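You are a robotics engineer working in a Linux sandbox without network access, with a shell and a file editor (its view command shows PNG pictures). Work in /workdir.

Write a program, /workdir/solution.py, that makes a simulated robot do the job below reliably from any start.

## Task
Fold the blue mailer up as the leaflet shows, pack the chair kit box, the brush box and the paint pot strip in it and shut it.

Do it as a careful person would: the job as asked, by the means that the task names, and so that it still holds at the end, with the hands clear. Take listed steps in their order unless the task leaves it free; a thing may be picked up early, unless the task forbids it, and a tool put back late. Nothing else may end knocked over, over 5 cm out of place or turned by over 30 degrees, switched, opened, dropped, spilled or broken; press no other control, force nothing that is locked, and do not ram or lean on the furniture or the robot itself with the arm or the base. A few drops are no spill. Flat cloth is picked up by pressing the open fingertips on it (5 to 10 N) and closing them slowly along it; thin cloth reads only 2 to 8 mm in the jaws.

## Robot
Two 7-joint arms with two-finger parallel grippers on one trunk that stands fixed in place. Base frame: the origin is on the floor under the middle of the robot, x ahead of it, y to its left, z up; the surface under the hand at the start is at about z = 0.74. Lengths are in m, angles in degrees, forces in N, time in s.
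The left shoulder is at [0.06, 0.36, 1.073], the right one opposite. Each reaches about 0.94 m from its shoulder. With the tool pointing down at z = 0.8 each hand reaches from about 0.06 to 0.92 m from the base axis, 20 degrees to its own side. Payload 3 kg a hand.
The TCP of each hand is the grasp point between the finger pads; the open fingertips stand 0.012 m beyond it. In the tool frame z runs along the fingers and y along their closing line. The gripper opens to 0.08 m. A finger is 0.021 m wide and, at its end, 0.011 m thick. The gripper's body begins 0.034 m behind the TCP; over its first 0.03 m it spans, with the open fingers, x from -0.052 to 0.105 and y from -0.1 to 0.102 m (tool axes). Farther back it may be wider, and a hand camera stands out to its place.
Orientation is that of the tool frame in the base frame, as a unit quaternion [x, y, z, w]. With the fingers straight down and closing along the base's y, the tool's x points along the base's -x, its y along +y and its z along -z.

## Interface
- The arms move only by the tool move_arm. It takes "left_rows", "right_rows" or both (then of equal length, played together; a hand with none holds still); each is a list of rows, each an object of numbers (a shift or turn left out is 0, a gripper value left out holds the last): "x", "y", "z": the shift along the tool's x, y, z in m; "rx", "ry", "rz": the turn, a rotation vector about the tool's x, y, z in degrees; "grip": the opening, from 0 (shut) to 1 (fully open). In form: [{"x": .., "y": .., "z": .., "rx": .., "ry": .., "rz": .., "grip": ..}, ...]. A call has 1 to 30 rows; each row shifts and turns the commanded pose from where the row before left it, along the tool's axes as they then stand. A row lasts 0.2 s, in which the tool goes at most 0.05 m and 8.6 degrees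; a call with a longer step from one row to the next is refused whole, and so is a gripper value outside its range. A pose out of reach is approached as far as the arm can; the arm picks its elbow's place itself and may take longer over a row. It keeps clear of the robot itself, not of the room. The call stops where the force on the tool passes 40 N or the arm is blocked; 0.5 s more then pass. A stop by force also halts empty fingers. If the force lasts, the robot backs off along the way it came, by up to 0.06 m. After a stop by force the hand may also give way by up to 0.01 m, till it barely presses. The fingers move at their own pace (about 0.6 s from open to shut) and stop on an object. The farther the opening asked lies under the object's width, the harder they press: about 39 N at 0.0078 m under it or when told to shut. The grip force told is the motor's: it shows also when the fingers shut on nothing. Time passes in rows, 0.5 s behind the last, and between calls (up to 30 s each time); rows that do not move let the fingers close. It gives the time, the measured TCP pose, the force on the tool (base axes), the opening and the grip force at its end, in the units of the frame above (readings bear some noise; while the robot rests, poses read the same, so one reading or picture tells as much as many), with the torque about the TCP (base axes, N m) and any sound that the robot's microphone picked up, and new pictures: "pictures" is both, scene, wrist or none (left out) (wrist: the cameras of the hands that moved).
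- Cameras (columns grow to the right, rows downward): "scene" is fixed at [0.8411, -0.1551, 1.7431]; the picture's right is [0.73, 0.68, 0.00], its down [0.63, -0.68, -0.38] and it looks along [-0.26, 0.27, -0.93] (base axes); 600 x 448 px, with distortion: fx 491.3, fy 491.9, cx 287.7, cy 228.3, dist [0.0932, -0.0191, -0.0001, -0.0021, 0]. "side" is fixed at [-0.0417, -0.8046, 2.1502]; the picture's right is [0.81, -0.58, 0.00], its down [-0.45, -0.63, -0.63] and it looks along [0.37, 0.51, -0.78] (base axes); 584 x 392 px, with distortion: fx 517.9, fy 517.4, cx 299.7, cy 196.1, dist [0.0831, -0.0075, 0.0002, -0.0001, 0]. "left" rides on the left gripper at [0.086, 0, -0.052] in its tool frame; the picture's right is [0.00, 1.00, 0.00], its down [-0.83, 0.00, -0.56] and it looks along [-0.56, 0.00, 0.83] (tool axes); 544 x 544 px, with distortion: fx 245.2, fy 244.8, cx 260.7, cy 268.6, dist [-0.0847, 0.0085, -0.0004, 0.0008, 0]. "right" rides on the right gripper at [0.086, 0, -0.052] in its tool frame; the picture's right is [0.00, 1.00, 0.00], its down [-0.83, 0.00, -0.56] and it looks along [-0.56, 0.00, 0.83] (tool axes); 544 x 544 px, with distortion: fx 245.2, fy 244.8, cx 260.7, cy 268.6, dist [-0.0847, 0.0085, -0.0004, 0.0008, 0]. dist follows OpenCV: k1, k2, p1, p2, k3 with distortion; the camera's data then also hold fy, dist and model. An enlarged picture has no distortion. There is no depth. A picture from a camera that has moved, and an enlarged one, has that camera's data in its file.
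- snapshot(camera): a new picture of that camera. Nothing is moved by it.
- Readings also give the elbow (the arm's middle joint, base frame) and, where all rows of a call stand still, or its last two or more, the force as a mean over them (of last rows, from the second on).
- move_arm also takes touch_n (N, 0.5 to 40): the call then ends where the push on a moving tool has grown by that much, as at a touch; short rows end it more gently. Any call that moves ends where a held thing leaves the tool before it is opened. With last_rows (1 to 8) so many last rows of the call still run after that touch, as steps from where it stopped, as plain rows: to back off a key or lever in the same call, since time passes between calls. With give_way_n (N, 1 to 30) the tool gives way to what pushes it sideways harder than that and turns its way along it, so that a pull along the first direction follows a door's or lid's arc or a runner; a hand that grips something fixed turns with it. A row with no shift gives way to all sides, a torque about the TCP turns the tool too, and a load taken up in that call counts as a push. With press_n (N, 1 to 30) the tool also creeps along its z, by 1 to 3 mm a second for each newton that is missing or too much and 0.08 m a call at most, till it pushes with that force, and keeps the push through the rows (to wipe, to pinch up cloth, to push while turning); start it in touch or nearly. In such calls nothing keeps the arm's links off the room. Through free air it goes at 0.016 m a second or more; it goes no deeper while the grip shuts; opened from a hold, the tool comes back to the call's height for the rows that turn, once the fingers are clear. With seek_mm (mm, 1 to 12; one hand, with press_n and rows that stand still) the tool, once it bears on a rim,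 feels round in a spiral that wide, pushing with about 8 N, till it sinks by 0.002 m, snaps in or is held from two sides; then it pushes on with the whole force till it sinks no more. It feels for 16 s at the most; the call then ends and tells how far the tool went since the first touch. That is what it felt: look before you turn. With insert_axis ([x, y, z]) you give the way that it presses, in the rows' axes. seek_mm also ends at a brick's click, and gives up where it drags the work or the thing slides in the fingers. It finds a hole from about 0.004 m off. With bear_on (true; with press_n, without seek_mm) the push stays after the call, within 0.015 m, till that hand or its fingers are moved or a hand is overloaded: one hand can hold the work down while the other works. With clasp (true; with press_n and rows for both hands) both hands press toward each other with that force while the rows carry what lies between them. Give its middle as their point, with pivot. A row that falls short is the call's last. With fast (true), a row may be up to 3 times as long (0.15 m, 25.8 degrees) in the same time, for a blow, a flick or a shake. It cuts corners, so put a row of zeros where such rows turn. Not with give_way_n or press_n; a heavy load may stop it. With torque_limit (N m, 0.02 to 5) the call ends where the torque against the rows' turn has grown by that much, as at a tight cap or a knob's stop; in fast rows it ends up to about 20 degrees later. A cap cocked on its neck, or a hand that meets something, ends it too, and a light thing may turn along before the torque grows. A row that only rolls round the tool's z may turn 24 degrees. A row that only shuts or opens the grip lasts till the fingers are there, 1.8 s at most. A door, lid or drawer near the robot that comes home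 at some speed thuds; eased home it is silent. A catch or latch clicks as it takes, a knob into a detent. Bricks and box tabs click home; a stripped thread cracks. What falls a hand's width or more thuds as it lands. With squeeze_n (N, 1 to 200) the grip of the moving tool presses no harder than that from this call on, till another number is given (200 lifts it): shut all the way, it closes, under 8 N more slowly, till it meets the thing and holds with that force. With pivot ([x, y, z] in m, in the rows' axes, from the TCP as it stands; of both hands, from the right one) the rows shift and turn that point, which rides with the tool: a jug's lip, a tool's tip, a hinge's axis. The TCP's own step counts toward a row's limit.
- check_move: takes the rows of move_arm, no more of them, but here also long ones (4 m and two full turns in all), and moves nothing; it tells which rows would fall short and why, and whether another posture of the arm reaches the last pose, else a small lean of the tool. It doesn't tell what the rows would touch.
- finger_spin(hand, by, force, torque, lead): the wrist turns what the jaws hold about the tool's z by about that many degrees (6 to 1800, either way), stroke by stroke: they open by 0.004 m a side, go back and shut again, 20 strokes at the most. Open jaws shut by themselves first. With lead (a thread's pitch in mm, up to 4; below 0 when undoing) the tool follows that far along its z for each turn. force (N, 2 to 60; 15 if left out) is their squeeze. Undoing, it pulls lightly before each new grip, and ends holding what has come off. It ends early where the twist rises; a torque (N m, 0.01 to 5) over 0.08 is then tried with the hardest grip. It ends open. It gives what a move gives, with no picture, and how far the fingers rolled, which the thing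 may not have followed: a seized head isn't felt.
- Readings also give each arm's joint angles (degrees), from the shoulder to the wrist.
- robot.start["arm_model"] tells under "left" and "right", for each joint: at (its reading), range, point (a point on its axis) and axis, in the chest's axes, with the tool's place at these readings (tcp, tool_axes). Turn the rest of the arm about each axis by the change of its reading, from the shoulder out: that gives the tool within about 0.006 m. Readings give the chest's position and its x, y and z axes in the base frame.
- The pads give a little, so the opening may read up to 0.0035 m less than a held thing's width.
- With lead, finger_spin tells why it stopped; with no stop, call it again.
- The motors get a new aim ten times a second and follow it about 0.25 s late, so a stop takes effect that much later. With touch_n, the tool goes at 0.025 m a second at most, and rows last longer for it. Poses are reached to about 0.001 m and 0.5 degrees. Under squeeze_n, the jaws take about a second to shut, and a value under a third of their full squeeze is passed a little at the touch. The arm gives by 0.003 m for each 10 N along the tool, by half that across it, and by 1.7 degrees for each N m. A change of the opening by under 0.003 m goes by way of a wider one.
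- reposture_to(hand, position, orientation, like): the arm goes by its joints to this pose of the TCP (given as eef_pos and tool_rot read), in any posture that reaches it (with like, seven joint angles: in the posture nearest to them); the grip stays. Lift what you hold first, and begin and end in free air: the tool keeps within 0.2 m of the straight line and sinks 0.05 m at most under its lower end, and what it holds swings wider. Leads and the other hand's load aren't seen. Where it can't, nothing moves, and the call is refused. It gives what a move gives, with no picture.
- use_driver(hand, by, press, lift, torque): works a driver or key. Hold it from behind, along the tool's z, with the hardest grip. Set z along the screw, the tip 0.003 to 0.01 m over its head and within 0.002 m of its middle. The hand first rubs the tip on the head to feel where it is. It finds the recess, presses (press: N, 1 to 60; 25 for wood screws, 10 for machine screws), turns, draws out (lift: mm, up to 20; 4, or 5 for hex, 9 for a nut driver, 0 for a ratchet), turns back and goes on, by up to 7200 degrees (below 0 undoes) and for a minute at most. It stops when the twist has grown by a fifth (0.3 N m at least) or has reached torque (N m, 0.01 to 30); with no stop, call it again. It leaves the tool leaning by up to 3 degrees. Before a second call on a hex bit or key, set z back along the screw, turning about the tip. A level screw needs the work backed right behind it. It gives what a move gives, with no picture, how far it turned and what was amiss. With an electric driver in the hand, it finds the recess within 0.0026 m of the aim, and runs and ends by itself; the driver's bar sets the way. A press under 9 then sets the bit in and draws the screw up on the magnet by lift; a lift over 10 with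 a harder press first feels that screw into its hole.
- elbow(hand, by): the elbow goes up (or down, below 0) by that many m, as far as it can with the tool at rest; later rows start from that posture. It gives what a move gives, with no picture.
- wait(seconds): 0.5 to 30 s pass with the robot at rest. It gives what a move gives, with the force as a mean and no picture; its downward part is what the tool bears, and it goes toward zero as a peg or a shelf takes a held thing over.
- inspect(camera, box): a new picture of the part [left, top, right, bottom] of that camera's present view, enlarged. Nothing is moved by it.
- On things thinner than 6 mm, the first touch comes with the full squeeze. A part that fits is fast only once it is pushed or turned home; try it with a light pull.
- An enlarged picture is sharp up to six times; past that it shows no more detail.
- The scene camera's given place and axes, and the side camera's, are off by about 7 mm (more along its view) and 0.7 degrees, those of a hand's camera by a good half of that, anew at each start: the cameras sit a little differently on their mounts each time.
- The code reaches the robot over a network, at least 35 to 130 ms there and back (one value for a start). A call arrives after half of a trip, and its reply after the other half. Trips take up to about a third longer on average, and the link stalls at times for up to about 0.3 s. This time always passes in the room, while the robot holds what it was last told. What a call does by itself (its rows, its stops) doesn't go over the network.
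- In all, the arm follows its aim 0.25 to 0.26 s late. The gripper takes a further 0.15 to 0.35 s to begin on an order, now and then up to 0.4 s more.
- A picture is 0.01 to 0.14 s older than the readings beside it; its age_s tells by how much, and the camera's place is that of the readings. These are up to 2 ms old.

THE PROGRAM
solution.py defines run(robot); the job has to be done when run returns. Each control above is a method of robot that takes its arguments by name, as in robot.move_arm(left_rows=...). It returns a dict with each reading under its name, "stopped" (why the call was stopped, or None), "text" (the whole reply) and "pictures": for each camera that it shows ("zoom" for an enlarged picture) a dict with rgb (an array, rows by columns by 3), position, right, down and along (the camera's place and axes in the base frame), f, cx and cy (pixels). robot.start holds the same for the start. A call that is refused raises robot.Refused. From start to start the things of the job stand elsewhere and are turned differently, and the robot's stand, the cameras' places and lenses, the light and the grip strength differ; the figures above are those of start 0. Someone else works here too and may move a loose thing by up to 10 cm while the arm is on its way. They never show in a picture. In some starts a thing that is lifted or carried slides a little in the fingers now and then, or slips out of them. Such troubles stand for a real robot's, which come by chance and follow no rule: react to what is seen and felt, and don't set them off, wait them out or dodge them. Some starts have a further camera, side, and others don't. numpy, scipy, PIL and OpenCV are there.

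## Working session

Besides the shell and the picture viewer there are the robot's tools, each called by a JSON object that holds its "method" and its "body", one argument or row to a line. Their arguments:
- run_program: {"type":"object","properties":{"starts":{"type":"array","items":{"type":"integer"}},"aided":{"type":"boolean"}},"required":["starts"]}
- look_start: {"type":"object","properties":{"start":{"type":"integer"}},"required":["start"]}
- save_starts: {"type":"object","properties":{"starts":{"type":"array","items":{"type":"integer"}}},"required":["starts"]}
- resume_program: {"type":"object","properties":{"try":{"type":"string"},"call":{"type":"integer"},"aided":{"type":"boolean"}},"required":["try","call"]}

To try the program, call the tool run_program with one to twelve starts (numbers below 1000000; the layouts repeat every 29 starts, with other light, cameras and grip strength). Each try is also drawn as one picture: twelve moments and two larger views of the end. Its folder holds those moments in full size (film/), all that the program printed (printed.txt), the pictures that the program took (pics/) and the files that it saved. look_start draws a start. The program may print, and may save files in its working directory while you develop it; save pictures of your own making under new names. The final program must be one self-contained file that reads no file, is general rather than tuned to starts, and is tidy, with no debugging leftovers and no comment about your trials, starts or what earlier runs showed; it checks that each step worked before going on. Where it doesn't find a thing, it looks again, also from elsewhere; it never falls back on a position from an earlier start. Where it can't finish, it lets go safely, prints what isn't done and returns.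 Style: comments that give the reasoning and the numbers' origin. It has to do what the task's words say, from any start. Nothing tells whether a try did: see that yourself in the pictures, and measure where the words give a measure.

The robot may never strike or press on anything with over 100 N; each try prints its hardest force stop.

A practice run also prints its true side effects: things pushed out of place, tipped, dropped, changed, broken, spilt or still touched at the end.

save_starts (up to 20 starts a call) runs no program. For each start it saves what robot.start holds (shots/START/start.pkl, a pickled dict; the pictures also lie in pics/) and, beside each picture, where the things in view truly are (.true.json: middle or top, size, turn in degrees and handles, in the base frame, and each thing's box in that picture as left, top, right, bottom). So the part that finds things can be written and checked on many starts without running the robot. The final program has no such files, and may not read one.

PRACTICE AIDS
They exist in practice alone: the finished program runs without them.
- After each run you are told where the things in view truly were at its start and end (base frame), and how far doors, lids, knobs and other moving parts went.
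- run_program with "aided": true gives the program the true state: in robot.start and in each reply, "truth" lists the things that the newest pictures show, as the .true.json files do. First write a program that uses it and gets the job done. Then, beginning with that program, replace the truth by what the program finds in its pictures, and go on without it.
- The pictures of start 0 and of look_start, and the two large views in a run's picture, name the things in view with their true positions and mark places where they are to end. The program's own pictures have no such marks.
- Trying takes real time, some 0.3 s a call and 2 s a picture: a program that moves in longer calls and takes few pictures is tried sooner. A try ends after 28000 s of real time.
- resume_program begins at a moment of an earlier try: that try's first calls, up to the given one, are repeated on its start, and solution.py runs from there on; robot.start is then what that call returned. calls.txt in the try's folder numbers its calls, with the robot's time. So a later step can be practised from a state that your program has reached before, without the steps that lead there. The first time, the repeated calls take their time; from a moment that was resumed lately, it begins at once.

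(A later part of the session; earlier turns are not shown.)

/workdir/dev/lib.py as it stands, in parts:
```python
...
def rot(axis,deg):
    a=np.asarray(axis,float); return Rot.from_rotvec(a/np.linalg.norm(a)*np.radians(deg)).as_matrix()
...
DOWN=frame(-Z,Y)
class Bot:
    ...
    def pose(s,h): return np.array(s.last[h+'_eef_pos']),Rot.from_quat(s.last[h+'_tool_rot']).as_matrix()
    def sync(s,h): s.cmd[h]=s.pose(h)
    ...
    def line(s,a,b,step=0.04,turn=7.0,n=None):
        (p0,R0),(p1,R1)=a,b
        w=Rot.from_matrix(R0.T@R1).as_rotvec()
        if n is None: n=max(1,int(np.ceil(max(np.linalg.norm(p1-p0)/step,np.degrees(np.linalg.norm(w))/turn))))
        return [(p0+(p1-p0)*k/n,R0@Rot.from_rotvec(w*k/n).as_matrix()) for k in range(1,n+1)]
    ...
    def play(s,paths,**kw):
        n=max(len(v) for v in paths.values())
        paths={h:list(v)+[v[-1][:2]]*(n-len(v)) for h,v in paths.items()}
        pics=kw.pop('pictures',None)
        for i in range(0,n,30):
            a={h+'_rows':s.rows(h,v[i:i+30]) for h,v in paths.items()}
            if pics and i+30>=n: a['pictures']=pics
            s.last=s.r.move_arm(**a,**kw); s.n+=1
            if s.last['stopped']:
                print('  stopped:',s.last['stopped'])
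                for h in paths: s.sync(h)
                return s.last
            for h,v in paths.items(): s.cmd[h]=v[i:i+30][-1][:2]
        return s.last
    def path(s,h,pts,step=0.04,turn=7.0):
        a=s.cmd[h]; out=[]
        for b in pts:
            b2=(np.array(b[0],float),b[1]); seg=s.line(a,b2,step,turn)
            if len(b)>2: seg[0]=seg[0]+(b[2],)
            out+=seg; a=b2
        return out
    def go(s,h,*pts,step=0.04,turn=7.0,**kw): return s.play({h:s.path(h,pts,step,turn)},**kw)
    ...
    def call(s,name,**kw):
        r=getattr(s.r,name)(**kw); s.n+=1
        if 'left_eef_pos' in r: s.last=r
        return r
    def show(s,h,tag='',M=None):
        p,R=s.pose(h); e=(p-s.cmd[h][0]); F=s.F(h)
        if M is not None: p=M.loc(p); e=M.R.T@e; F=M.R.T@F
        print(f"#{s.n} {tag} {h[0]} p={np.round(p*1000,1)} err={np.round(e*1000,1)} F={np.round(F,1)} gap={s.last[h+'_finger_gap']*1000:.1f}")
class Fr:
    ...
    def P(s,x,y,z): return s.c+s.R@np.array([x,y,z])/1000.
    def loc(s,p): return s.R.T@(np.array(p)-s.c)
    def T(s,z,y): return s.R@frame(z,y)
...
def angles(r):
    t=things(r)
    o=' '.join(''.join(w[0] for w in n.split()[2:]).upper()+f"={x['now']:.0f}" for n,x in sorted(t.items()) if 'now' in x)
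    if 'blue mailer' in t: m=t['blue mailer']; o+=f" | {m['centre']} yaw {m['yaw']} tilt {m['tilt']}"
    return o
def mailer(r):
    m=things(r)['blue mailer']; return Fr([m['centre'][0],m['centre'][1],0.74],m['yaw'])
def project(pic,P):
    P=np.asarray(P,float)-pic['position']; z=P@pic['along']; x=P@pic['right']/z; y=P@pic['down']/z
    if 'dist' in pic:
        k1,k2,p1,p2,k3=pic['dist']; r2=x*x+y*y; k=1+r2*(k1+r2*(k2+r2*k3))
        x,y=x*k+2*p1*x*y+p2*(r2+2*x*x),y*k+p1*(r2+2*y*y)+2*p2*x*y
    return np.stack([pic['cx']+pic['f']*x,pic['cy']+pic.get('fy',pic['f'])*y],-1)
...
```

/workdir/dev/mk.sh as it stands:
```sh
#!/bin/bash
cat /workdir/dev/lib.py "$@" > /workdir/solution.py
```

{"method": "run_program", "body": {
  "starts": [25],
  "aided": true
}}

```text
start 25: the program ran to its end; ended at 25 s after 35 calls; force stops 0; side effects: none; picture: runs/004_start25/film.png
truly, at the start (base frame, m): blue mailer middle [0.596, 0.073, 0.741], turned -99.0 degrees; chair kit box middle [0.525, -0.408, 0.76], turned -6.0 degrees; blue mailer inside top [0.6, 0.073, 0.743], turned -99.0 degrees; brush box middle [0.534, -0.324, 0.76], turned -6.0 degrees; paint pot strip middle [0.542, -0.249, 0.76], turned -6.0 degrees; blue mailer left back ear middle [0.694, 0.167, 0.741], turned to 0.0 degrees (shut 90.0, open 0.0); blue mailer left outer wall middle [0.614, 0.194, 0.741], turned to -0.0 degrees (shut 90.0, open 0.0); blue mailer back wall middle [0.68, 0.061, 0.741], turned to -0.0 degrees (shut 90.0, open 0.0); blue mailer left wall top middle [0.619, 0.231, 0.741], turned to -0.0 degrees (shut 90.0, open 0.0); blue mailer left front ear middle [0.529, 0.192, 0.741], turned to -0.0 degrees (shut 90.0, open 0.0); blue mailer left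 inner wall middle [0.625, 0.266, 0.741], turned to -0.0 degrees (shut 90.0, open 0.0); blue mailer left lid wing middle [0.777, 0.149, 0.741], turned to 0.0 degrees (shut 90.0, open 0.0); blue mailer front wall middle [0.512, 0.086, 0.741], turned to 0.0 degrees (shut 90.0, open 0.0); blue mailer lid middle [0.762, 0.048, 0.741], turned to -0.0 degrees (shut 90.0, open 0.0); blue mailer right back ear middle [0.662, -0.045, 0.741], turned to 0.0 degrees (shut 90.0, open 0.0); blue mailer right outer wall middle [0.578, -0.047, 0.741], turned to -0.0 degrees (shut 90.0, open 0.0)
truly, at the end (base frame, m): blue mailer middle [0.596, 0.073, 0.741], turned -99.0 degrees; chair kit box middle [0.525, -0.408, 0.76], turned -6.0 degrees; blue mailer inside top [0.6, 0.073, 0.743], turned -99.0 degrees; brush box middle [0.534, -0.324, 0.76], turned -6.0 degrees; paint pot strip middle [0.542, -0.249, 0.76], turned -6.0 degrees; blue mailer right inner wall middle [0.567, -0.119, 0.741], turned to -0.0 degrees (shut 90.0, open 0.0); blue mailer right wall top middle [0.572, -0.084, 0.741], turned to -0.0 degrees (shut 90.0, open 0.0); blue mailer right outer wall middle [0.578, -0.047, 0.741], turned to -0.0 degrees (shut 90.0, open 0.0); blue mailer right front ear middle [0.497, -0.021, 0.741], turned to -0.0 degrees (shut 90.0, open 0.0); blue mailer right back ear middle [0.662, -0.045, 0.741], turned to 0.0 degrees (shut 90.0, open 0.0); blue mailer front wall middle [0.512, 0.086, 0.741], turned to 0.0 degrees (shut 90.0, open 0.0); blue mailer right lid wing middle [0.747, -0.052, 0.741], turned to 0.0 degrees (shut 90.0, open 0.0); blue mailer back wall middle [0.68, 0.061, 0.741], turned to -0.0 degrees (shut 90.0, open 0.0); packing board middle [0.534, -0.324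, 0.746], turned -6.0 degrees; blue mailer left front ear middle [0.529, 0.192, 0.741], turned to -0.0 degrees (shut 90.0, open 0.0); blue mailer lid middle [0.762, 0.048, 0.741], turned to -0.0 degrees (shut 90.0, open 0.0)
truly, parts that move: blue mailer left back ear turns from 90 (shut) to 0 (open) degrees: 0 at the start, 0 to 0 on the way, 0 at the end; blue mailer left outer wall turns from 90 (shut) to 0 (open) degrees: -0 at the start, -0 to -0 on the way, -0 at the end; blue mailer back wall turns from 90 (shut) to 0 (open) degrees: -0 at the start, -0 to -0 on the way, -0 at the end; blue mailer left wall top turns from 90 (shut) to 0 (open) degrees: -0 at the start, -0 to -0 on the way, -0 at the end; blue mailer left front ear turns from 90 (shut) to 0 (open) degrees: -0 at the start, -0 to -0 on the way, -0 at the end; blue mailer left inner wall turns from 90 (shut) to 0 (open) degrees: -0 at the start, -0 to -0 on the way, -0 at the end; blue mailer left lid wing turns from 90 (shut) to 0 (open) degrees: 0 at the start, 0 to 0 on the way, 0 at the end; blue mailer front wall turns from 90 (shut) to 0 (open) degrees: 0 at the start, 0 to 0 on the way, 0 at the end
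<class 'list'> BW=-0 FW=0 LBE=0 LFE=-0 LIW=-0 LLW=0 LOW=-0 LWT=-0 L=-0 RBE=0 ROW=-0 | [0.596, 0.073, 0.741] yaw -99.0 tilt 0
#1  l p=[638.9  74.4 948.6] err=[ 1.1  1.4 -0. ] F=[ 0.  -0.3 -0.7] gap=80.1
#10  l p=[676.2  67.3 946.9] err=[-129.5   20.9   -1.7] F=[ 0.  -0.2 -0.3] gap=80.1
#20  l p=[ 421.6  179.7 1071.4] err=[-128.4   21.1   -0.4] F=[ 0.4 -0.7  0. ] gap=80.1
#26  l p=[ 421.7  179.9 1071.3] err=[-128.3   21.3   -0.5] F=[ 0.   0.5 -0.2] gap=80.1
#32  l p=[ 421.7  179.9 1071.3] err=[-128.3   21.3   -0.5] F=[-0.1  0.3  0.8] gap=80.1
```

```bash
cd /workdir; ls runs/004_start25 ; cat > dev/ortho.py <<'EOF'
import sys; sys.path.insert(0,'/workdir/dev')
from lib import *
from PIL import Image
pics=pickle.load(open('runs/004_start25/geo.pkl','rb'))
M=Fr([0.596,0.073,0.74],-99)
S=3.6
xs=np.arange(-245,245,1/S); ys=np.arange(300,-135,-1/S)
xx,yy=np.meshgrid(xs,ys); P=M.c+np.stack([xx,yy,xx*0+3],-1)@M.R.T/1000
out=np.zeros(xx.shape+(3,),np.uint8)
for pic in pics[8:9]+pics[9:]+pics[1:8]:
    uv=project(pic,P).astype(np.float32); h,w=pic['rgb'].shape[:2]
    ok=(uv[...,0]>1)&(uv[...,0]<w-2)&(uv[...,1]>1)&(uv[...,1]<h-2)
    im=cv2.remap(pic['rgb'],uv[...,0],uv[...,1],cv2.INTER_CUBIC); out[ok]=im[ok]
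Image.fromarray(out).save('tmp/ortho_raw.png')
for v in range(-240,300,20):
    cv2.line(out,(int((v+245)*S),0),(int((v+245)*S),15),(255,0,0),1); cv2.putText(out,str(v),(int((v+245)*S)-10,28),0,0.4,(255,0,0))
    cv2.line(out,(0,int((300-v)*S)),(15,int((300-v)*S)),(255,0,0),1); cv2.putText(out,str(v),(18,int((300-v)*S)+4),0,0.4,(255,0,0))
Image.fromarray(out).save('tmp/a.png')
hp=pickle.load(open('runs/004_start25/hand.pkl','rb'))
W=Image.new('RGB',(544*3,544*2))
for i,(p,_) in enumerate(hp): W.paste(Image.fromarray(p['rgb']),((i//2)*544,(i%2)*544))
W.save('tmp/b.png')
EOF
python3 dev/ortho.py
```

```text
calls.txt
film
film.png
geo.pkl
hand.pkl
pics
printed.txt
solution.py
```

View /workdir/tmp/a.png

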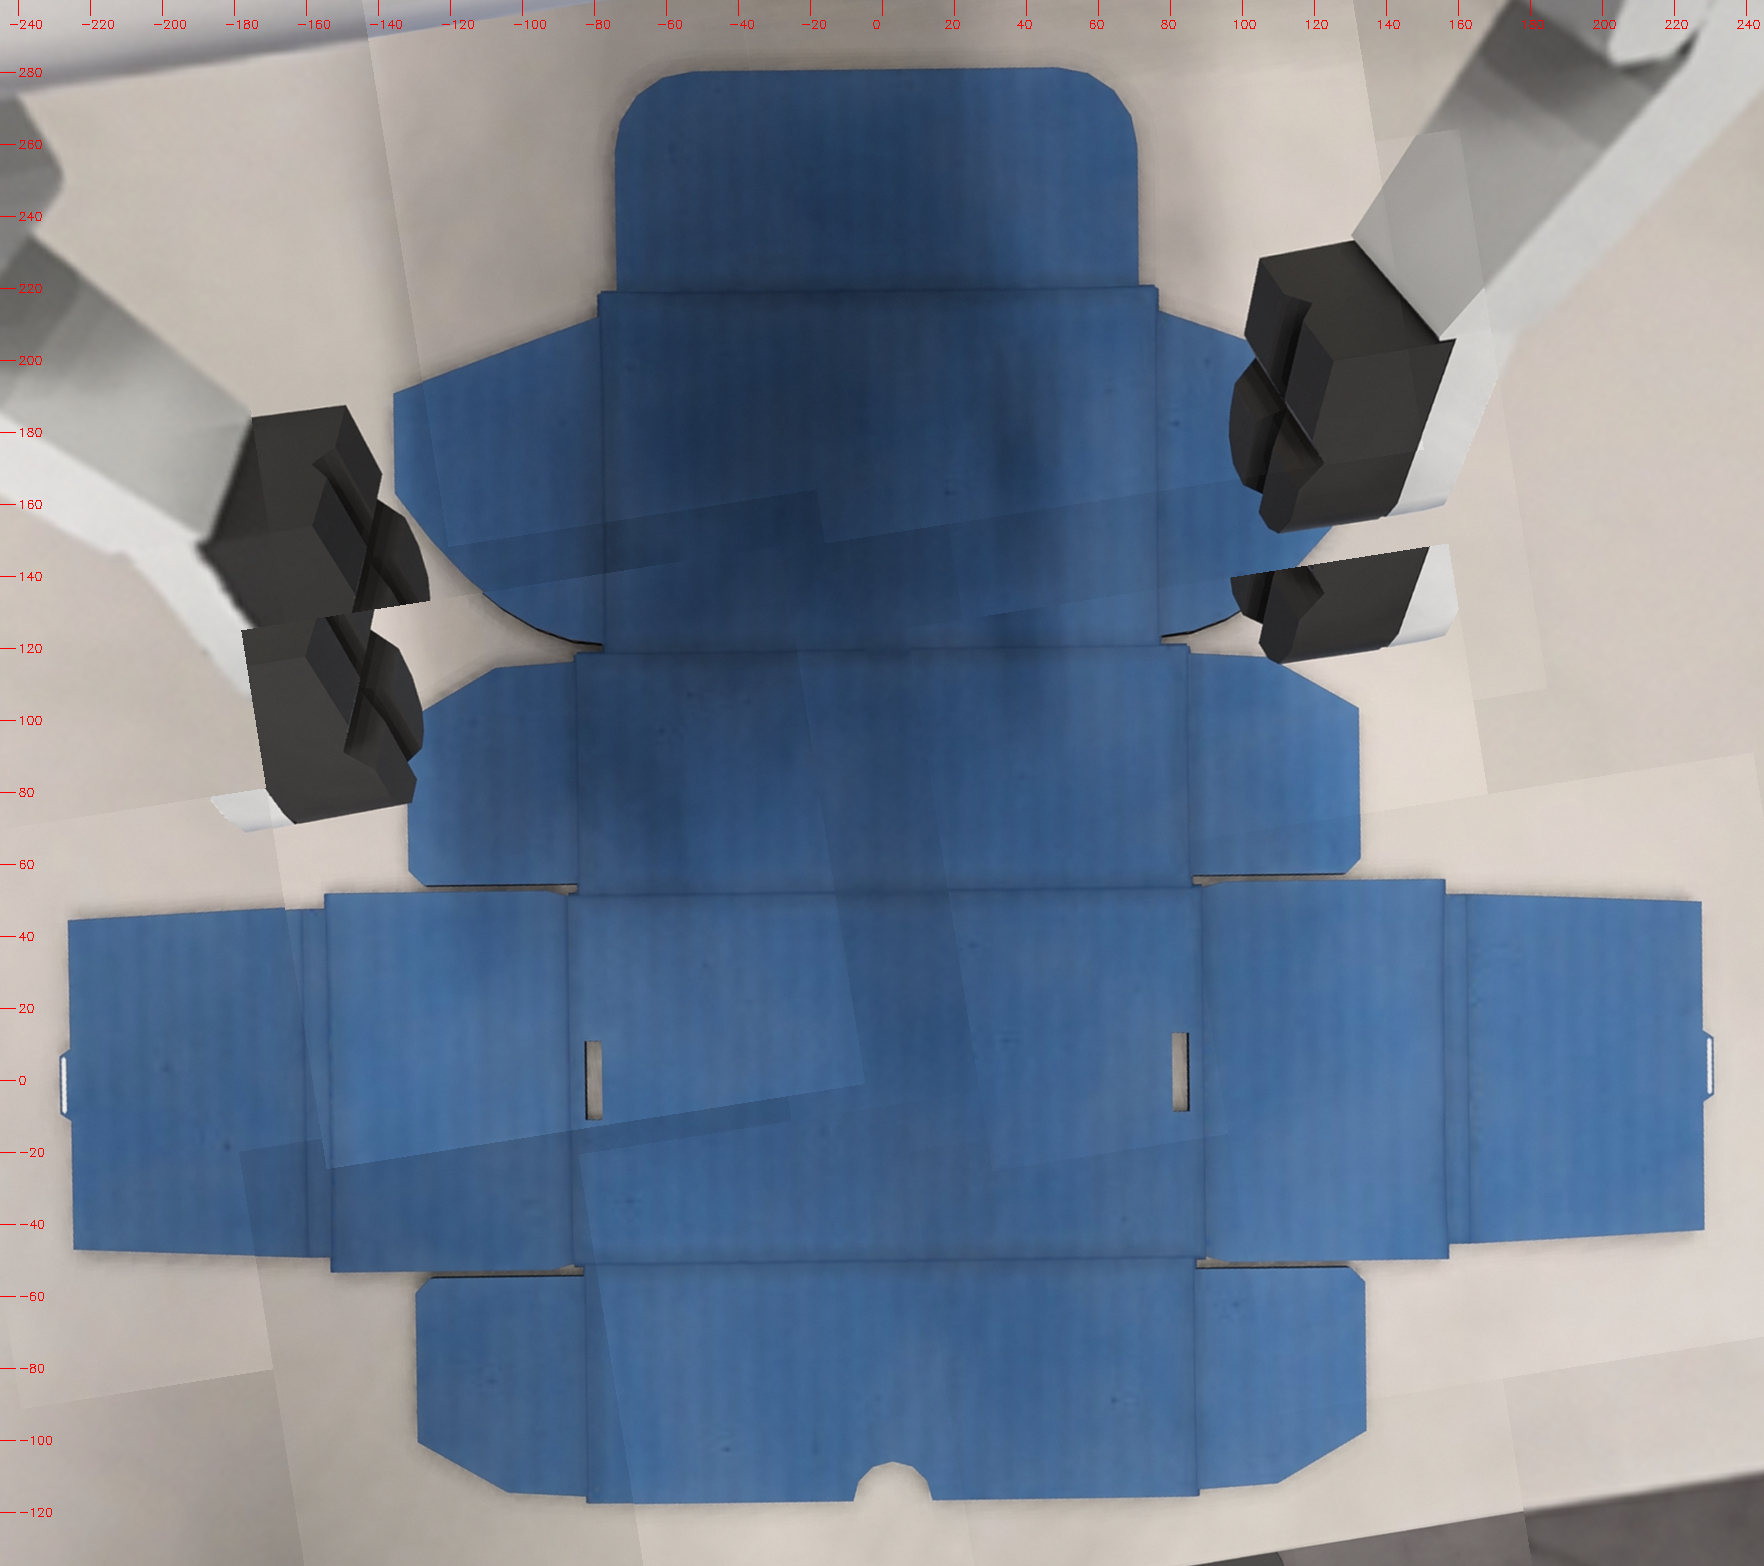

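View /workdir/tmp/b.png

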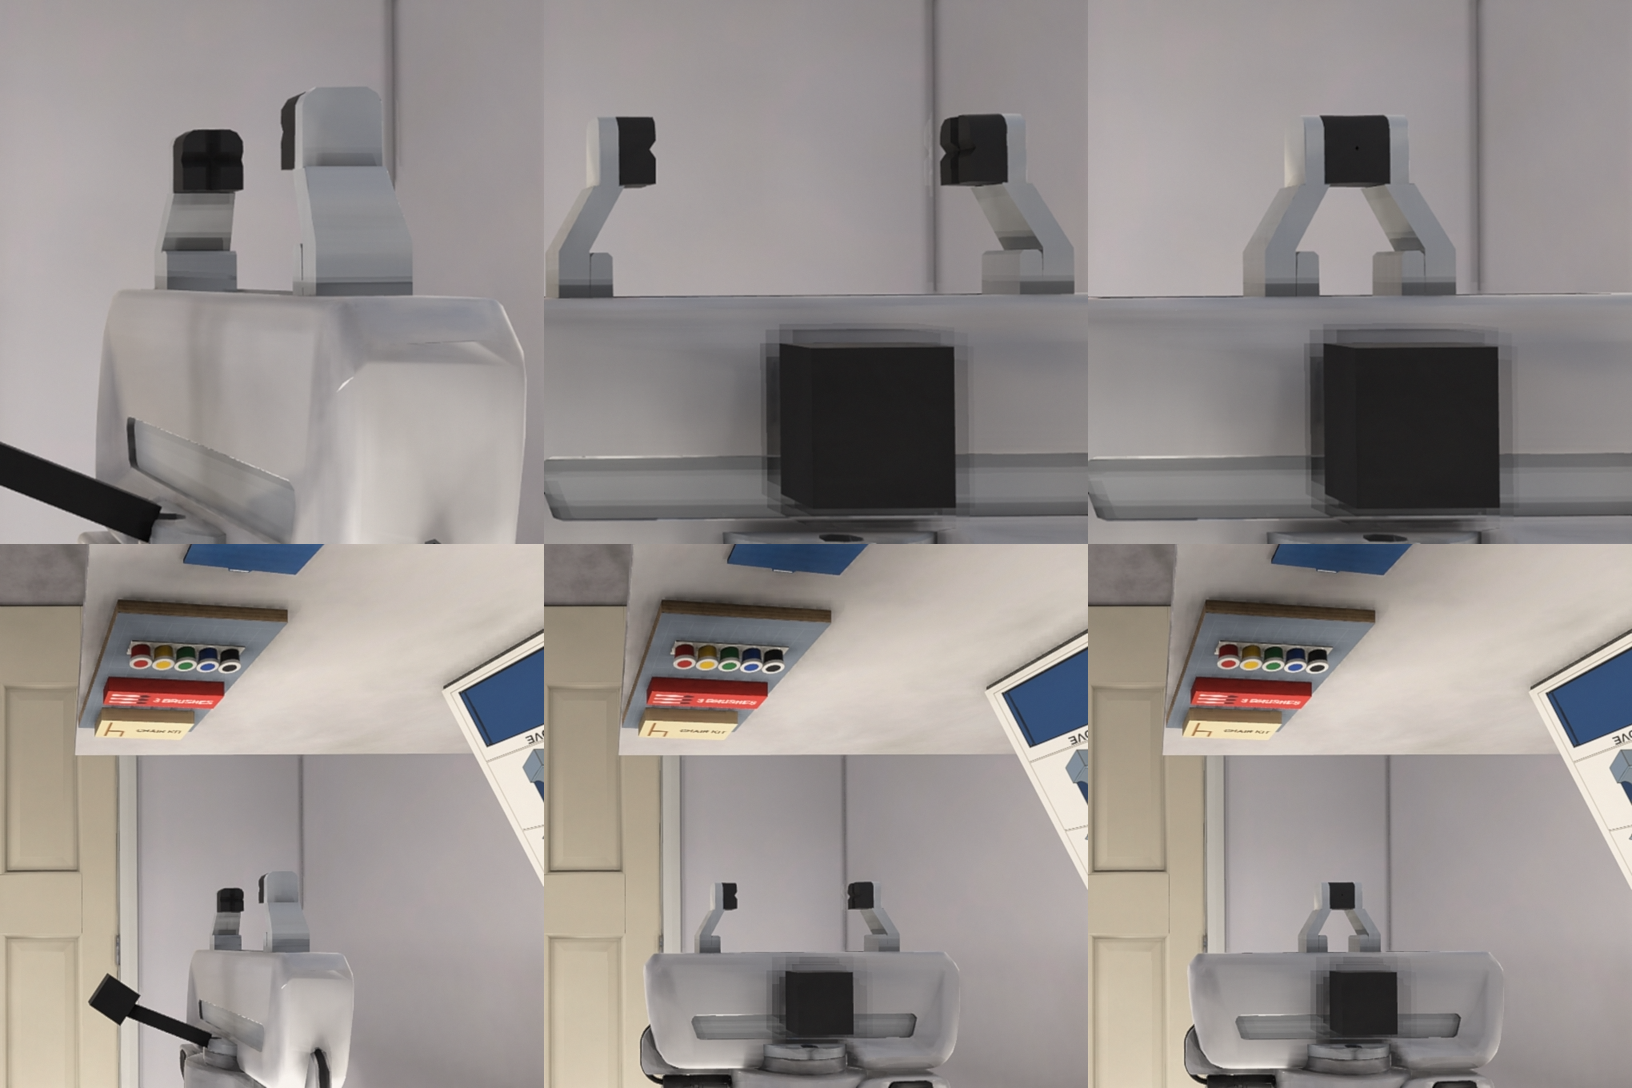

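```bash
cd /workdir; python3 - <<'EOF'
s=open('dev/lib.py').read()
s=s.replace("""            for h,v in paths.items(): s.cmd[h]=v[i:i+30][-1][:2]
""","""            for h,v in paths.items():
                s.cmd[h]=v[i:i+30][-1][:2]
                if np.linalg.norm(s.pose(h)[0]-s.cmd[h][0])>0.012:
                    print('  SHORT',h,s.pose(h)[0]-s.cmd[h][0],s.last['text'][:200]); s.sync(h)
            if 'sound' in s.last['text']: print('  ',[l for l in s.last['text'].split('\\n') if 'sound' in l])
""")
s+='''
TIP=np.array([0,0,0.012])
def tip(p,R,off=TIP): return (np.array(p)-R@off,R)
def see(b,tag='',cam='scene'):
    r=b.call('snapshot',camera=cam); print(f'   [{b.n}] {tag}:',angles(r)); return r
'''
open('dev/lib.py','w').write(s)
EOF
cat > dev/e2.py <<'EOF'
def run(robot):
    b=Bot(robot); M=mailer(robot.start)
    RL=M.T(-Z,-X); RR=M.T(-Z,-X)
    b.play({'left':b.path('left',[tip(M.P(-190,0,60),RL)+(0,)]),'right':b.path('right',[tip(M.P(50,-140,200),RR)+(0,)])})
    b.go('left',tip(M.P(-150,0,10),RL)); b.show('left','',M)
    r=b.go('left',tip(M.P(-150,0,-5),RL),step=0.001,touch_n=3); b.show('left','touch',M); print(r['text'])
    p,R=b.cmd['left']; b.go('left',(p-0.004*Z,R)); b.show('left','press',M)
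    b.go('right',tip(M.P(50,-140,10),RR)); b.show('right','',M)
    r=b.go('right',tip(M.P(50,-140,-5),RR),step=0.001,touch_n=3); b.show('right','touch',M)
    b.go('right',tip(M.P(50,-140,1),RR)); b.show('right','',M)
    r=b.go('right',tip(M.P(50,-115,1),RR),step=0.001,touch_n=3); b.show('right','edge',M); b.show('left','',M)
    see(b)
    y0=M.loc(b.pose('right')[0])[1]*1000
    def at(th,ins=0.7):
        t=np.radians(th); return tip(M.P(50,y0+ins+65.5*(1-np.cos(t)),1+65.5*np.sin(t)),RR)
    for th in (0,5,10,20,30):
        b.go('right',at(th),step=0.003); b.show('right',f'th {th}',M); see(b)
    for th in (45,60,75,90):
        t=np.radians(th)
        b.go('right',tip(M.P(50,-51.5-10-45/np.tan(t),45),RR),step=0.003); b.show('right',f'th {th}',M); see(b,'held')
        b.go('right',tip(M.P(50,-130,45),RR),step=0.01); see(b,'free')
    b.call('wait',seconds=10); see(b,'10 s')
EOF
dev/mk.sh dev/e2.py
```

```text
(no output)
```

{"method": "run_program", "body": {
  "starts": [25],
  "aided": true
}}

```text
start 25: the program crashed; ended at 16 s after 8 calls; force stops 0; side effects: mailer left side is still touched; mailer left roll is still touched; picture: runs/005_start25/film.png
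truly, at the start (base frame, m): blue mailer middle [0.596, 0.073, 0.741], turned -99.0 degrees; chair kit box middle [0.525, -0.408, 0.76], turned -6.0 degrees; blue mailer inside top [0.6, 0.073, 0.743], turned -99.0 degrees; brush box middle [0.534, -0.324, 0.76], turned -6.0 degrees; paint pot strip middle [0.542, -0.249, 0.76], turned -6.0 degrees; blue mailer left back ear middle [0.694, 0.167, 0.741], turned to 0.0 degrees (shut 90.0, open 0.0); blue mailer left outer wall middle [0.614, 0.194, 0.741], turned to -0.0 degrees (shut 90.0, open 0.0); blue mailer back wall middle [0.68, 0.061, 0.741], turned to -0.0 degrees (shut 90.0, open 0.0); blue mailer left wall top middle [0.619, 0.231, 0.741], turned to -0.0 degrees (shut 90.0, open 0.0); blue mailer left front ear middle [0.529, 0.192, 0.741], turned to -0.0 degrees (shut 90.0, open 0.0); blue mailer left inner wall middle [0.625, 0.266, 0.741], turned to -0.0 degrees (shut 90.0, open 0.0); blue mailer left lid wing middle [0.777, 0.149, 0.741], turned to 0.0 degrees (shut 90.0, open 0.0); blue mailer front wall middle [0.512, 0.086, 0.741], turned to 0.0 degrees (shut 90.0, open 0.0); blue mailer lid middle [0.762, 0.048, 0.741], turned to -0.0 degrees (shut 90.0, open 0.0); blue mailer right back ear middle [0.662, -0.045, 0.741], turned to 0.0 degrees (shut 90.0, open 0.0); blue mailer right outer wall middle [0.578, -0.047, 0.741], turned to -0.0 degrees (shut 90.0, open 0.0)
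truly, at the end (base frame, m): blue mailer middle [0.596, 0.073, 0.741], turned -99.0 degrees; chair kit box middle [0.525, -0.408, 0.76], turned -6.0 degrees; blue mailer inside top [0.6, 0.072, 0.743], turned -99.0 degrees; brush box middle [0.534, -0.324, 0.76], turned -6.0 degrees; paint pot strip middle [0.542, -0.249, 0.76], turned -6.0 degrees; blue mailer left wall top middle [0.62, 0.23, 0.741], turned to 0.3 degrees (shut 90.0, open 0.0); blue mailer left outer wall middle [0.614, 0.193, 0.741], turned to -0.0 degrees (shut 90.0, open 0.0); blue mailer left inner wall middle [0.625, 0.265, 0.742], turned to -0.0 degrees (shut 90.0, open 0.0); blue mailer left back ear middle [0.695, 0.167, 0.741], turned to 0.0 degrees (shut 90.0, open 0.0); blue mailer left front ear middle [0.529, 0.192, 0.742], turned to 0.0 degrees (shut 90.0, open 0.0); blue mailer back wall middle [0.68, 0.06, 0.741], turned to -0.0 degrees (shut 90.0, open 0.0); blue mailer left lid wing middle [0.777, 0.148, 0.741], turned to 0.0 degrees (shut 90.0, open 0.0); blue mailer front wall middle [0.512, 0.085, 0.742], turned to 0.0 degrees (shut 90.0, open 0.0); blue mailer right front ear middle [0.497, -0.021, 0.742], turned to -0.0 degrees (shut 90.0, open 0.0); blue mailer lid middle [0.763, 0.048, 0.741], turned to 0.0 degrees (shut 90.0, open 0.0); blue mailer right outer wall middle [0.578, -0.048, 0.741], turned to -0.0 degrees (shut 90.0, open 0.0)
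truly, parts that move: blue mailer left back ear turns from 90 (shut) to 0 (open) degrees: 0 at the start, 0 to 0 on the way, 0 at the end; blue mailer left outer wall turns from 90 (shut) to 0 (open) degrees: -0 at the start, -0 to -0 on the way, -0 at the end; blue mailer back wall turns from 90 (shut) to 0 (open) degrees: -0 at the start, -0 to -0 on the way, -0 at the end; blue mailer left wall top turns from 90 (shut) to 0 (open) degrees: -0 at the start, -0 to 0.3 on the way, 0.3 at the end; blue mailer left front ear turns from 90 (shut) to 0 (open) degrees: -0 at the start, -0 to -0 on the way, 0 at the end; blue mailer left inner wall turns from 90 (shut) to 0 (open) degrees: -0 at the start, -0 to -0 on the way, -0 at the end; blue mailer left lid wing turns from 90 (shut) to 0 (open) degrees: 0 at the start, 0 to 0 on the way, 0 at the end; blue mailer front wall turns from 90 (shut) to 0 (open) degrees: 0 at the start, 0 to 0 on the way, 0 at the end
, 1.2719]
right_eef_pos: [0.4489, 0.0276, 0.9586]
right_tool_rot: [0.072, 0.997, 0.001, -0.001]
right_contact_force: [-0.2, 0.0, -0.2]
right_torque: [-0.01, 0.0, -0.03]
right_finger_gap: 0.0003
right_grasp_force: 18.1
right_joint angles: [16.2, 9.6, 29.1, 125.7, -6.3, 46.1, 57.5]
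right_elbow: [0.1682, -0.2875, 1.3727]
left joints allow a turn about the tool's z of: [250.0, -10.0]
chest position: [-0.0, -0.0002, 1.073]
chest axes: [[1.0, 0.0, 0.0], [0.0, 1.0, 0.0], [0.0, 0.0, 1.0]]
stopped in row 10 (left hand): the force on the tool changed by as much as was asked; the commanded pose now lies on the row's line, as far along as the tool got
#4 press l p=[-150.3    0.6   14.9] err=[0.2 0.1 3.9] F=[-2.3 -2.2  8.9] gap=0.1
  SHORT right [-0.0011 -0.017   0.1843] time: 8.3
left_eef_pos: [0.6203, 0.2213, 0.7549]
left_tool_rot: [0.077, 0.997, 0.002, 0.001]
left_contact_force: [0.6, 1.2, 6.8]
left_torque: [0.01, 0.03, 0.01]
left_finger_gap: 0.0001
left_grasp_forc
#5  r p=[  67.  -138.4  206.3] err=[0. 0. 0.] F=[ 0.2 -0.3 -0.2] gap=0.3
  SHORT right [ 0.0005 -0.0036  0.0209] time: 14.9
left_eef_pos: [0.6203, 0.2212, 0.7549]
left_tool_rot: [0.077, 0.997, 0.002, 0.001]
left_contact_force: [0.2, 1.6, 7.1]
left_torque: [-0.02, 0.04, -0.03]
left_finger_gap: 0.0001
left_grasp_f
  SHORT right [ 0.0004 -0.0062  0.0508] time: 15.7
left_eef_pos: [0.6203, 0.2212, 0.7549]
left_tool_rot: [0.077, 0.997, 0.002, 0.001]
left_contact_force: [-0.5, 2.0, 8.6]
left_torque: [0.01, 0.03, -0.02]
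left_finger_gap: 0.0001
left_grasp_f
Traceback (most recent call last):
  File "solution.py", line 109, in run
    r=b.go('right',tip(M.P(50,-140,-5),RR),step=0.001,touch_n=3); b.show('right','touch',M)
  File "solution.py", line 59, in go
    def go(s,h,*pts,step=0.04,turn=7.0,**kw): return s.play({h:s.path(h,pts,step,turn)},**kw)
                                                     ~~~~~~^^^^^^^^^^^^^^^^^^^^^^^^^^^^^^^^^^
  File "solution.py", line 41, in play
    s.last=s.r.move_arm(**a,**kw); s.n+=1
           ~~~~~~~~~~~~^^^^^^^^^^
Refused: row 1 steps farther than a row can; nothing moved
```

```bash
cd /workdir; cat runs/005_start25/calls.txt | cut -c1-300; head -30 runs/005_start25/printed.txt | cut -c1-200
```

```text
1 2.6 s move_arm
2 4.2 s move_arm
3 6.7 s move_arm
4 7.5 s move_arm
5 8.3 s move_arm
6 14.9 s move_arm
7 15.7 s move_arm
  SHORT right [-0.0013 -0.0175  0.0065] time: 2.6
left_eef_pos: [0.6281, 0.2624, 0.8124]
left_tool_rot: [0.077, 0.997, 0.002, 0.0]
left_contact_force: [0.0, -0.3, -0.5]
left_torque: [-0.02, -0.02, 0.0]
left_finger_gap: 0.0001
left_grasp_for
#2  l p=[-151.2    0.1   21.4] err=[-1.2  0.1 -0.6] F=[ 0.5  1.3 -0.8] gap=0.1
  stopped: stopped in row 10 (left hand): the force on the tool changed by as much as was asked; the commanded pose now lies on the row's line, as far along as the tool got
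#3 touch l p=[-150.5    0.5   15. ] err=[0. 0. 0.] F=[-0.3  0.1 -0.1] gap=0.1
time: 6.7
left_eef_pos: [0.62, 0.2216, 0.755]
left_tool_rot: [0.077, 0.997, 0.002, 0.0]
left_contact_force: [0.1, 0.3, -0.1]
left_torque: [0.0, -0.03, -0.04]
left_finger_gap: 0.0001
left_grasp_force: 17.7
left_joint angles: [-6.8, 39.0, 18.8, 117.8, -26.6, 27.4, 23.3]
left_elbow: [0.3194, 0.3642, 1.2719]
right_eef_pos: [0.4489, 0.0276, 0.9586]
right_tool_rot: [0.072, 0.997, 0.001, -0.001]
right_contact_force: [-0.2, 0.0, -0.2]
right_torque: [-0.01, 0.0, -0.03]
right_finger_gap: 0.0003
right_grasp_force: 18.1
right_joint angles: [16.2, 9.6, 29.1, 125.7, -6.3, 46.1, 57.5]
right_elbow: [0.1682, -0.2875, 1.3727]
left joints allow a turn about the tool's z of: [250.0, -10.0]
chest position: [-0.0, -0.0002, 1.073]
chest axes: [[1.0, 0.0, 0.0], [0.0, 1.0, 0.0], [0.0, 0.0, 1.0]]
```

View /workdir/runs/005_start25/film.png

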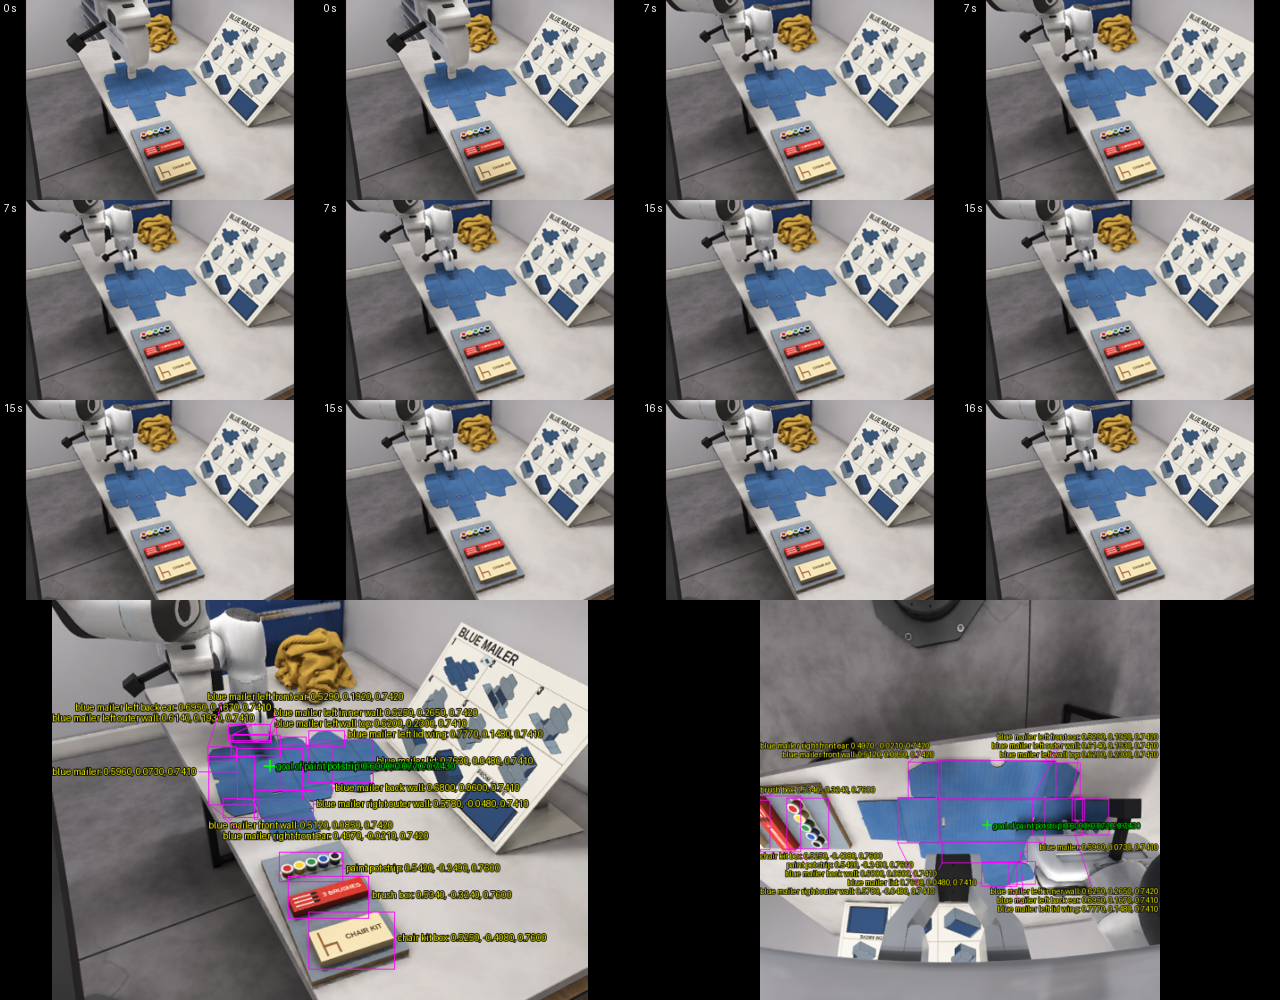

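```bash
cd /workdir; python3 - <<'EOF'
s=open('dev/lib.py').read()
s=s.replace("""print('  SHORT',h,s.pose(h)[0]-s.cmd[h][0],s.last['text'][:200]); s.sync(h)
""","""print('  SHORT',h,s.pose(h)[0]-s.cmd[h][0],extra(s.last)); s.sync(h); return s.last
""")
s=s.replace("""if 'sound' in s.last['text']: print('  ',[l for l in s.last['text'].split('\\n') if 'sound' in l])""","""if extra(s.last): print('  ',extra(s.last))""")
s+='''
def extra(r):
    return ' | '.join(l for l in r['text'].split('\\n') if not l.startswith(('time','left_','right_','chest','left joints allow','right joints allow')))
'''
open('dev/lib.py','w').write(s)
EOF
cat > dev/e3.py <<'EOF'
import time
def run(robot):
    b=Bot(robot)
    b.go('right',((0.55,-0.35,1.0),DOWN,0))
    for tl,yl in [(0,0),(0,90),(45,90),(45,0)]:
        RL=rot(X,-tl)@rot(Z,yl)@DOWN
        b.go('left',((0.55,0.1,0.9),RL,0))
        print('left',tl,yl,b.last['left_joint angles'],b.last['left_elbow'])
        RR=rot(X,tl)@rot(Z,-yl)@DOWN
        b.go('right',((0.55,-0.25,0.9),RR))
        rows=b.rows('right',b.line(b.cmd['right'],(np.array((0.55,0.08,0.9)),RR),n=30))
        t=time.time(); r=robot.check_move(right_rows=rows); print(time.time()-t,{k:v for k,v in r.items()})
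        b.go('right',((0.55,0.06,0.9),RR),step=0.02); b.show('right'); print(b.last['right_joint angles'],b.last['right_elbow'])
        b.call('snapshot',camera='side')
        b.go('right',((0.55,-0.3,0.9),RR))
EOF
dev/mk.sh dev/e3.py
```

```text
(no output)
```

{"method": "run_program", "body": {
  "starts": [25]
}}

```text
start 25: the program ran to its end; ended at 46 s after 25 calls; force stops 1, the hardest at 55 N; side effects: none; picture: runs/006_start25/film.png
truly, at the start (base frame, m): blue mailer middle [0.596, 0.073, 0.741], turned -99.0 degrees; chair kit box middle [0.525, -0.408, 0.76], turned -6.0 degrees; blue mailer inside top [0.6, 0.073, 0.743], turned -99.0 degrees; brush box middle [0.534, -0.324, 0.76], turned -6.0 degrees; paint pot strip middle [0.542, -0.249, 0.76], turned -6.0 degrees; blue mailer left back ear middle [0.694, 0.167, 0.741], turned to 0.0 degrees (shut 90.0, open 0.0); blue mailer left outer wall middle [0.614, 0.194, 0.741], turned to -0.0 degrees (shut 90.0, open 0.0); blue mailer back wall middle [0.68, 0.061, 0.741], turned to -0.0 degrees (shut 90.0, open 0.0); blue mailer left wall top middle [0.619, 0.231, 0.741], turned to -0.0 degrees (shut 90.0, open 0.0); blue mailer left front ear middle [0.529, 0.192, 0.741], turned to -0.0 degrees (shut 90.0, open 0.0); blue mailer left inner wall middle [0.625, 0.266, 0.741], turned to -0.0 degrees (shut 90.0, open 0.0); blue mailer left lid wing middle [0.777, 0.149, 0.741], turned to 0.0 degrees (shut 90.0, open 0.0); blue mailer front wall middle [0.512, 0.086, 0.741], turned to 0.0 degrees (shut 90.0, open 0.0); blue mailer lid middle [0.762, 0.048, 0.741], turned to -0.0 degrees (shut 90.0, open 0.0); blue mailer right back ear middle [0.662, -0.045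, 0.741], turned to 0.0 degrees (shut 90.0, open 0.0); blue mailer right outer wall middle [0.578, -0.047, 0.741], turned to -0.0 degrees (shut 90.0, open 0.0)
truly, at the end (base frame, m): blue mailer middle [0.596, 0.073, 0.741], turned -99.0 degrees; chair kit box middle [0.525, -0.408, 0.76], turned -6.0 degrees; blue mailer inside top [0.6, 0.073, 0.743], turned -99.0 degrees; brush box middle [0.534, -0.324, 0.76], turned -6.0 degrees; paint pot strip middle [0.542, -0.249, 0.76], turned -6.0 degrees; blue mailer front wall middle [0.512, 0.086, 0.741], turned to 0.0 degrees (shut 90.0, open 0.0); blue mailer left front ear middle [0.529, 0.192, 0.741], turned to -0.0 degrees (shut 90.0, open 0.0); packing board middle [0.534, -0.324, 0.746], turned -6.0 degrees; blue mailer left outer wall middle [0.614, 0.194, 0.741], turned to -0.0 degrees (shut 90.0, open 0.0); blue mailer right front ear middle [0.497, -0.021, 0.741], turned to -0.0 degrees (shut 90.0, open 0.0); blue mailer back wall middle [0.68, 0.061, 0.741], turned to -0.0 degrees (shut 90.0, open 0.0); blue mailer left wall top middle [0.619, 0.231, 0.741], turned to -0.0 degrees (shut 90.0, open 0.0); blue mailer right outer wall middle [0.578, -0.047, 0.741], turned to -0.0 degrees (shut 90.0, open 0.0); blue mailer left back ear middle [0.694, 0.167, 0.741], turned to 0.0 degrees (shut 90.0, open 0.0); blue mailer left inner wall middle [0.625, 0.266, 0.741], turned to -0.0 degrees (shut 90.0, open 0.0); blue mailer right back ear middle [0.662, -0.045, 0.741], turned to 0.0 degrees (shut 90.0, open 0.0)
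truly, parts that move: blue mailer left back ear turns from 90 (shut) to 0 (open) degrees: 0 at the start, 0 to 0 on the way, 0 at the end; blue mailer left outer wall turns from 90 (shut) to 0 (open) degrees: -0 at the start, -0 to -0 on the way, -0 at the end; blue mailer back wall turns from 90 (shut) to 0 (open) degrees: -0 at the start, -0 to -0 on the way, -0 at the end; blue mailer left wall top turns from 90 (shut) to 0 (open) degrees: -0 at the start, -0 to -0 on the way, -0 at the end; blue mailer left front ear turns from 90 (shut) to 0 (open) degrees: -0 at the start, -0 to -0 on the way, -0 at the end; blue mailer left inner wall turns from 90 (shut) to 0 (open) degrees: -0 at the start, -0 to -0 on the way, -0 at the end; blue mailer left lid wing turns from 90 (shut) to 0 (open) degrees: 0 at the start, 0 to 0 on the way, 0 at the end; blue mailer front wall turns from 90 (shut) to 0 (open) degrees: 0 at the start, 0 to 0 on the way, 0 at the end
ed its limit at 55 N (the readings are from after the stop) (hand on the other arm); the commanded pose is now the measured one
#4  r p=[555.1 -88.9 898.1] err=[0. 0. 0.] F=[ 0.7  0.9 -1.1] gap=0.3
[-37.9, 40.1, 67.8, 122.8, -45.6, 47.9, 58.7] [0.2851, -0.4411, 1.2962]
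   stops so far: 1, the hardest at 55 N
  SHORT left [ 0.0039  0.019  -0.002 ] stops so far: 1, the hardest at 55 N
left 0 90 [28.7, 14.5, -3.2, 128.2, 6.8, 36.2, 111.5] [0.2039, 0.2862, 1.3578]
   stops so far: 1, the hardest at 55 N
0.6693418025970459 {'stopped': None, 'text': 'right hand would fall short: row 15, 16, 17, 18, 19, 20, 21, 22, 23, 24, 25, 26, 27, 28, 29, 30 (row 15: the arm would meet the other arm; short by 0.011 m and 0.0 degrees; no clear posture reaches the last pose from here)', 'right hand would fall short': 'row 15, 16, 17, 18, 19, 20, 21, 22, 23, 24, 25, 26, 27, 28, 29, 30 (row 15: the arm would meet the other arm; short by 0.011 m and 0.0 degrees; no clear posture reaches the last pose from here)', 'pictures': {}}
  SHORT right [ 0.0016 -0.1601  0.0003] right hand out of reach, approached as far as the arm can: row 9 (row 9: the arm would meet the other arm; short by 0.019 m and 0.0 degrees) | stops so far: 1, the hardest at 55 N
#9  r p=[ 551.6 -100.1  900.3] err=[0. 0. 0.] F=[-0.3 -0.4 -0.5] gap=0.3
[31.2, 15.6, -3.0, 125.7, -1.7, 39.1, 119.6] [0.1988, -0.2791, 1.3559]
   stops so far: 1, the hardest at 55 N
   stops so far: 1, the hardest at 55 N
left 45 90 [7.3, 15.7, 13.2, 130.3, 70.7, 41.1, 50.7] [0.2178, 0.317, 1.3558]
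   stops so far: 1, the hardest at 55 N
0.8373174667358398 {'stopped': None, 'text': 'every row is in reach', 'every row is in reach': '', 'pictures': {}}
   stops so far: 1, the hardest at 55 N
#14  r p=[552.   52.4 903.6] err=[ 2.  -7.6  3.6] F=[ -0.2 -16.1  -0.2] gap=0.3
[24.9, 24.7, 11.1, 117.2, 78.0, 34.0, 57.6] [0.2394, -0.2586, 1.3271]
   stops so far: 1, the hardest at 55 N
   stops so far: 1, the hardest at 55 N
left 45 0 [3.1, 16.1, 17.4, 130.3, 69.3, 40.5, -38.7] [0.2192, 0.3251, 1.3564]
   stops so far: 1, the hardest at 55 N
0.9972050189971924 {'stopped': None, 'text': 'every row is in reach', 'every row is in reach': '', 'pictures': {}}
  SHORT right [ 0.0071 -0.0131  0.0074] stops so far: 1, the hardest at 55 N
#19  r p=[557.1  46.9 907.4] err=[0. 0. 0.] F=[ -4.6 -33.5   7.9] gap=0.3
[19.7, 25.0, 15.1, 117.2, 79.5, 35.3, -36.1] [0.2458, -0.2713, 1.3252]
  SHORT right [-0.0075  0.0117  0.0282] stops so far: 1, the hardest at 55 N
```

```bash
cd /workdir; cat >> dev/lib.py <<'EOF'
def lean(M,az,t):
    """tool frame whose body leans by t degrees toward azimuth az (mailer frame), camera on the upper side"""
    d=np.array([np.cos(np.radians(az)),np.sin(np.radians(az)),0]); t=np.radians(t)
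    z=-Z*np.cos(t)-d*np.sin(t); x=-d*np.cos(t)+Z*np.sin(t)
    return M.R@np.column_stack([x,np.cross(z,x),z])
EOF
cat > dev/e2.py <<'EOF'
def run(robot):
    b=Bot(robot); M=mailer(robot.start)
    RL=lean(M,180,30); RR=lean(M,0,30)
    b.play({'left':b.path('left',[tip(M.P(-190,0,60),RL)+(0,)]),'right':b.path('right',[tip(M.P(50,-140,100),RR)+(0,)])})
    b.go('left',tip(M.P(-125,0,12),RL)); b.show('left','',M)
    r=b.go('left',tip(M.P(-125,0,-5),RL),step=0.001,touch_n=3); b.show('left','touch',M)
    p,R=b.cmd['left']; b.go('left',(p-0.005*Z,R)); b.show('left','press',M)
    b.go('right',tip(M.P(50,-140,10),RR)); b.show('right','',M)
    r=b.go('right',tip(M.P(50,-140,-5),RR),step=0.001,touch_n=3); b.show('right','touch',M)
    z0=M.loc(b.pose('right')[0]+RR@TIP)[2]*1000+0.3
    b.go('right',tip(M.P(50,-140,z0),RR)); b.show('right','',M)
    r=b.go('right',tip(M.P(50,-115,z0),RR),step=0.001,touch_n=3); b.show('right','edge',M); b.show('left','',M)
    see(b)
    y0=M.loc(b.pose('right')[0])[1]*1000
    def at(th,ins=0.7):
        t=np.radians(th); return tip(M.P(50,y0+ins+65.5*(1-np.cos(t)),z0+65.5*np.sin(t)),RR)
    for th in (0,5,10,20,30):
        b.go('right',at(th),step=0.003); b.show('right',f'th {th}',M); see(b)
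    for th in (45,60,75,90):
        t=np.radians(th)
        b.go('right',tip(M.P(50,-51.5-15-40/np.tan(t),45),RR),step=0.003); b.show('right',f'th {th}',M); see(b,'held')
        b.go('right',tip(M.P(50,-130,45),RR),step=0.01); see(b,'free')
    b.call('wait',seconds=10); see(b,'10 s')
EOF
dev/mk.sh dev/e2.py
```

```text
(no output)
```

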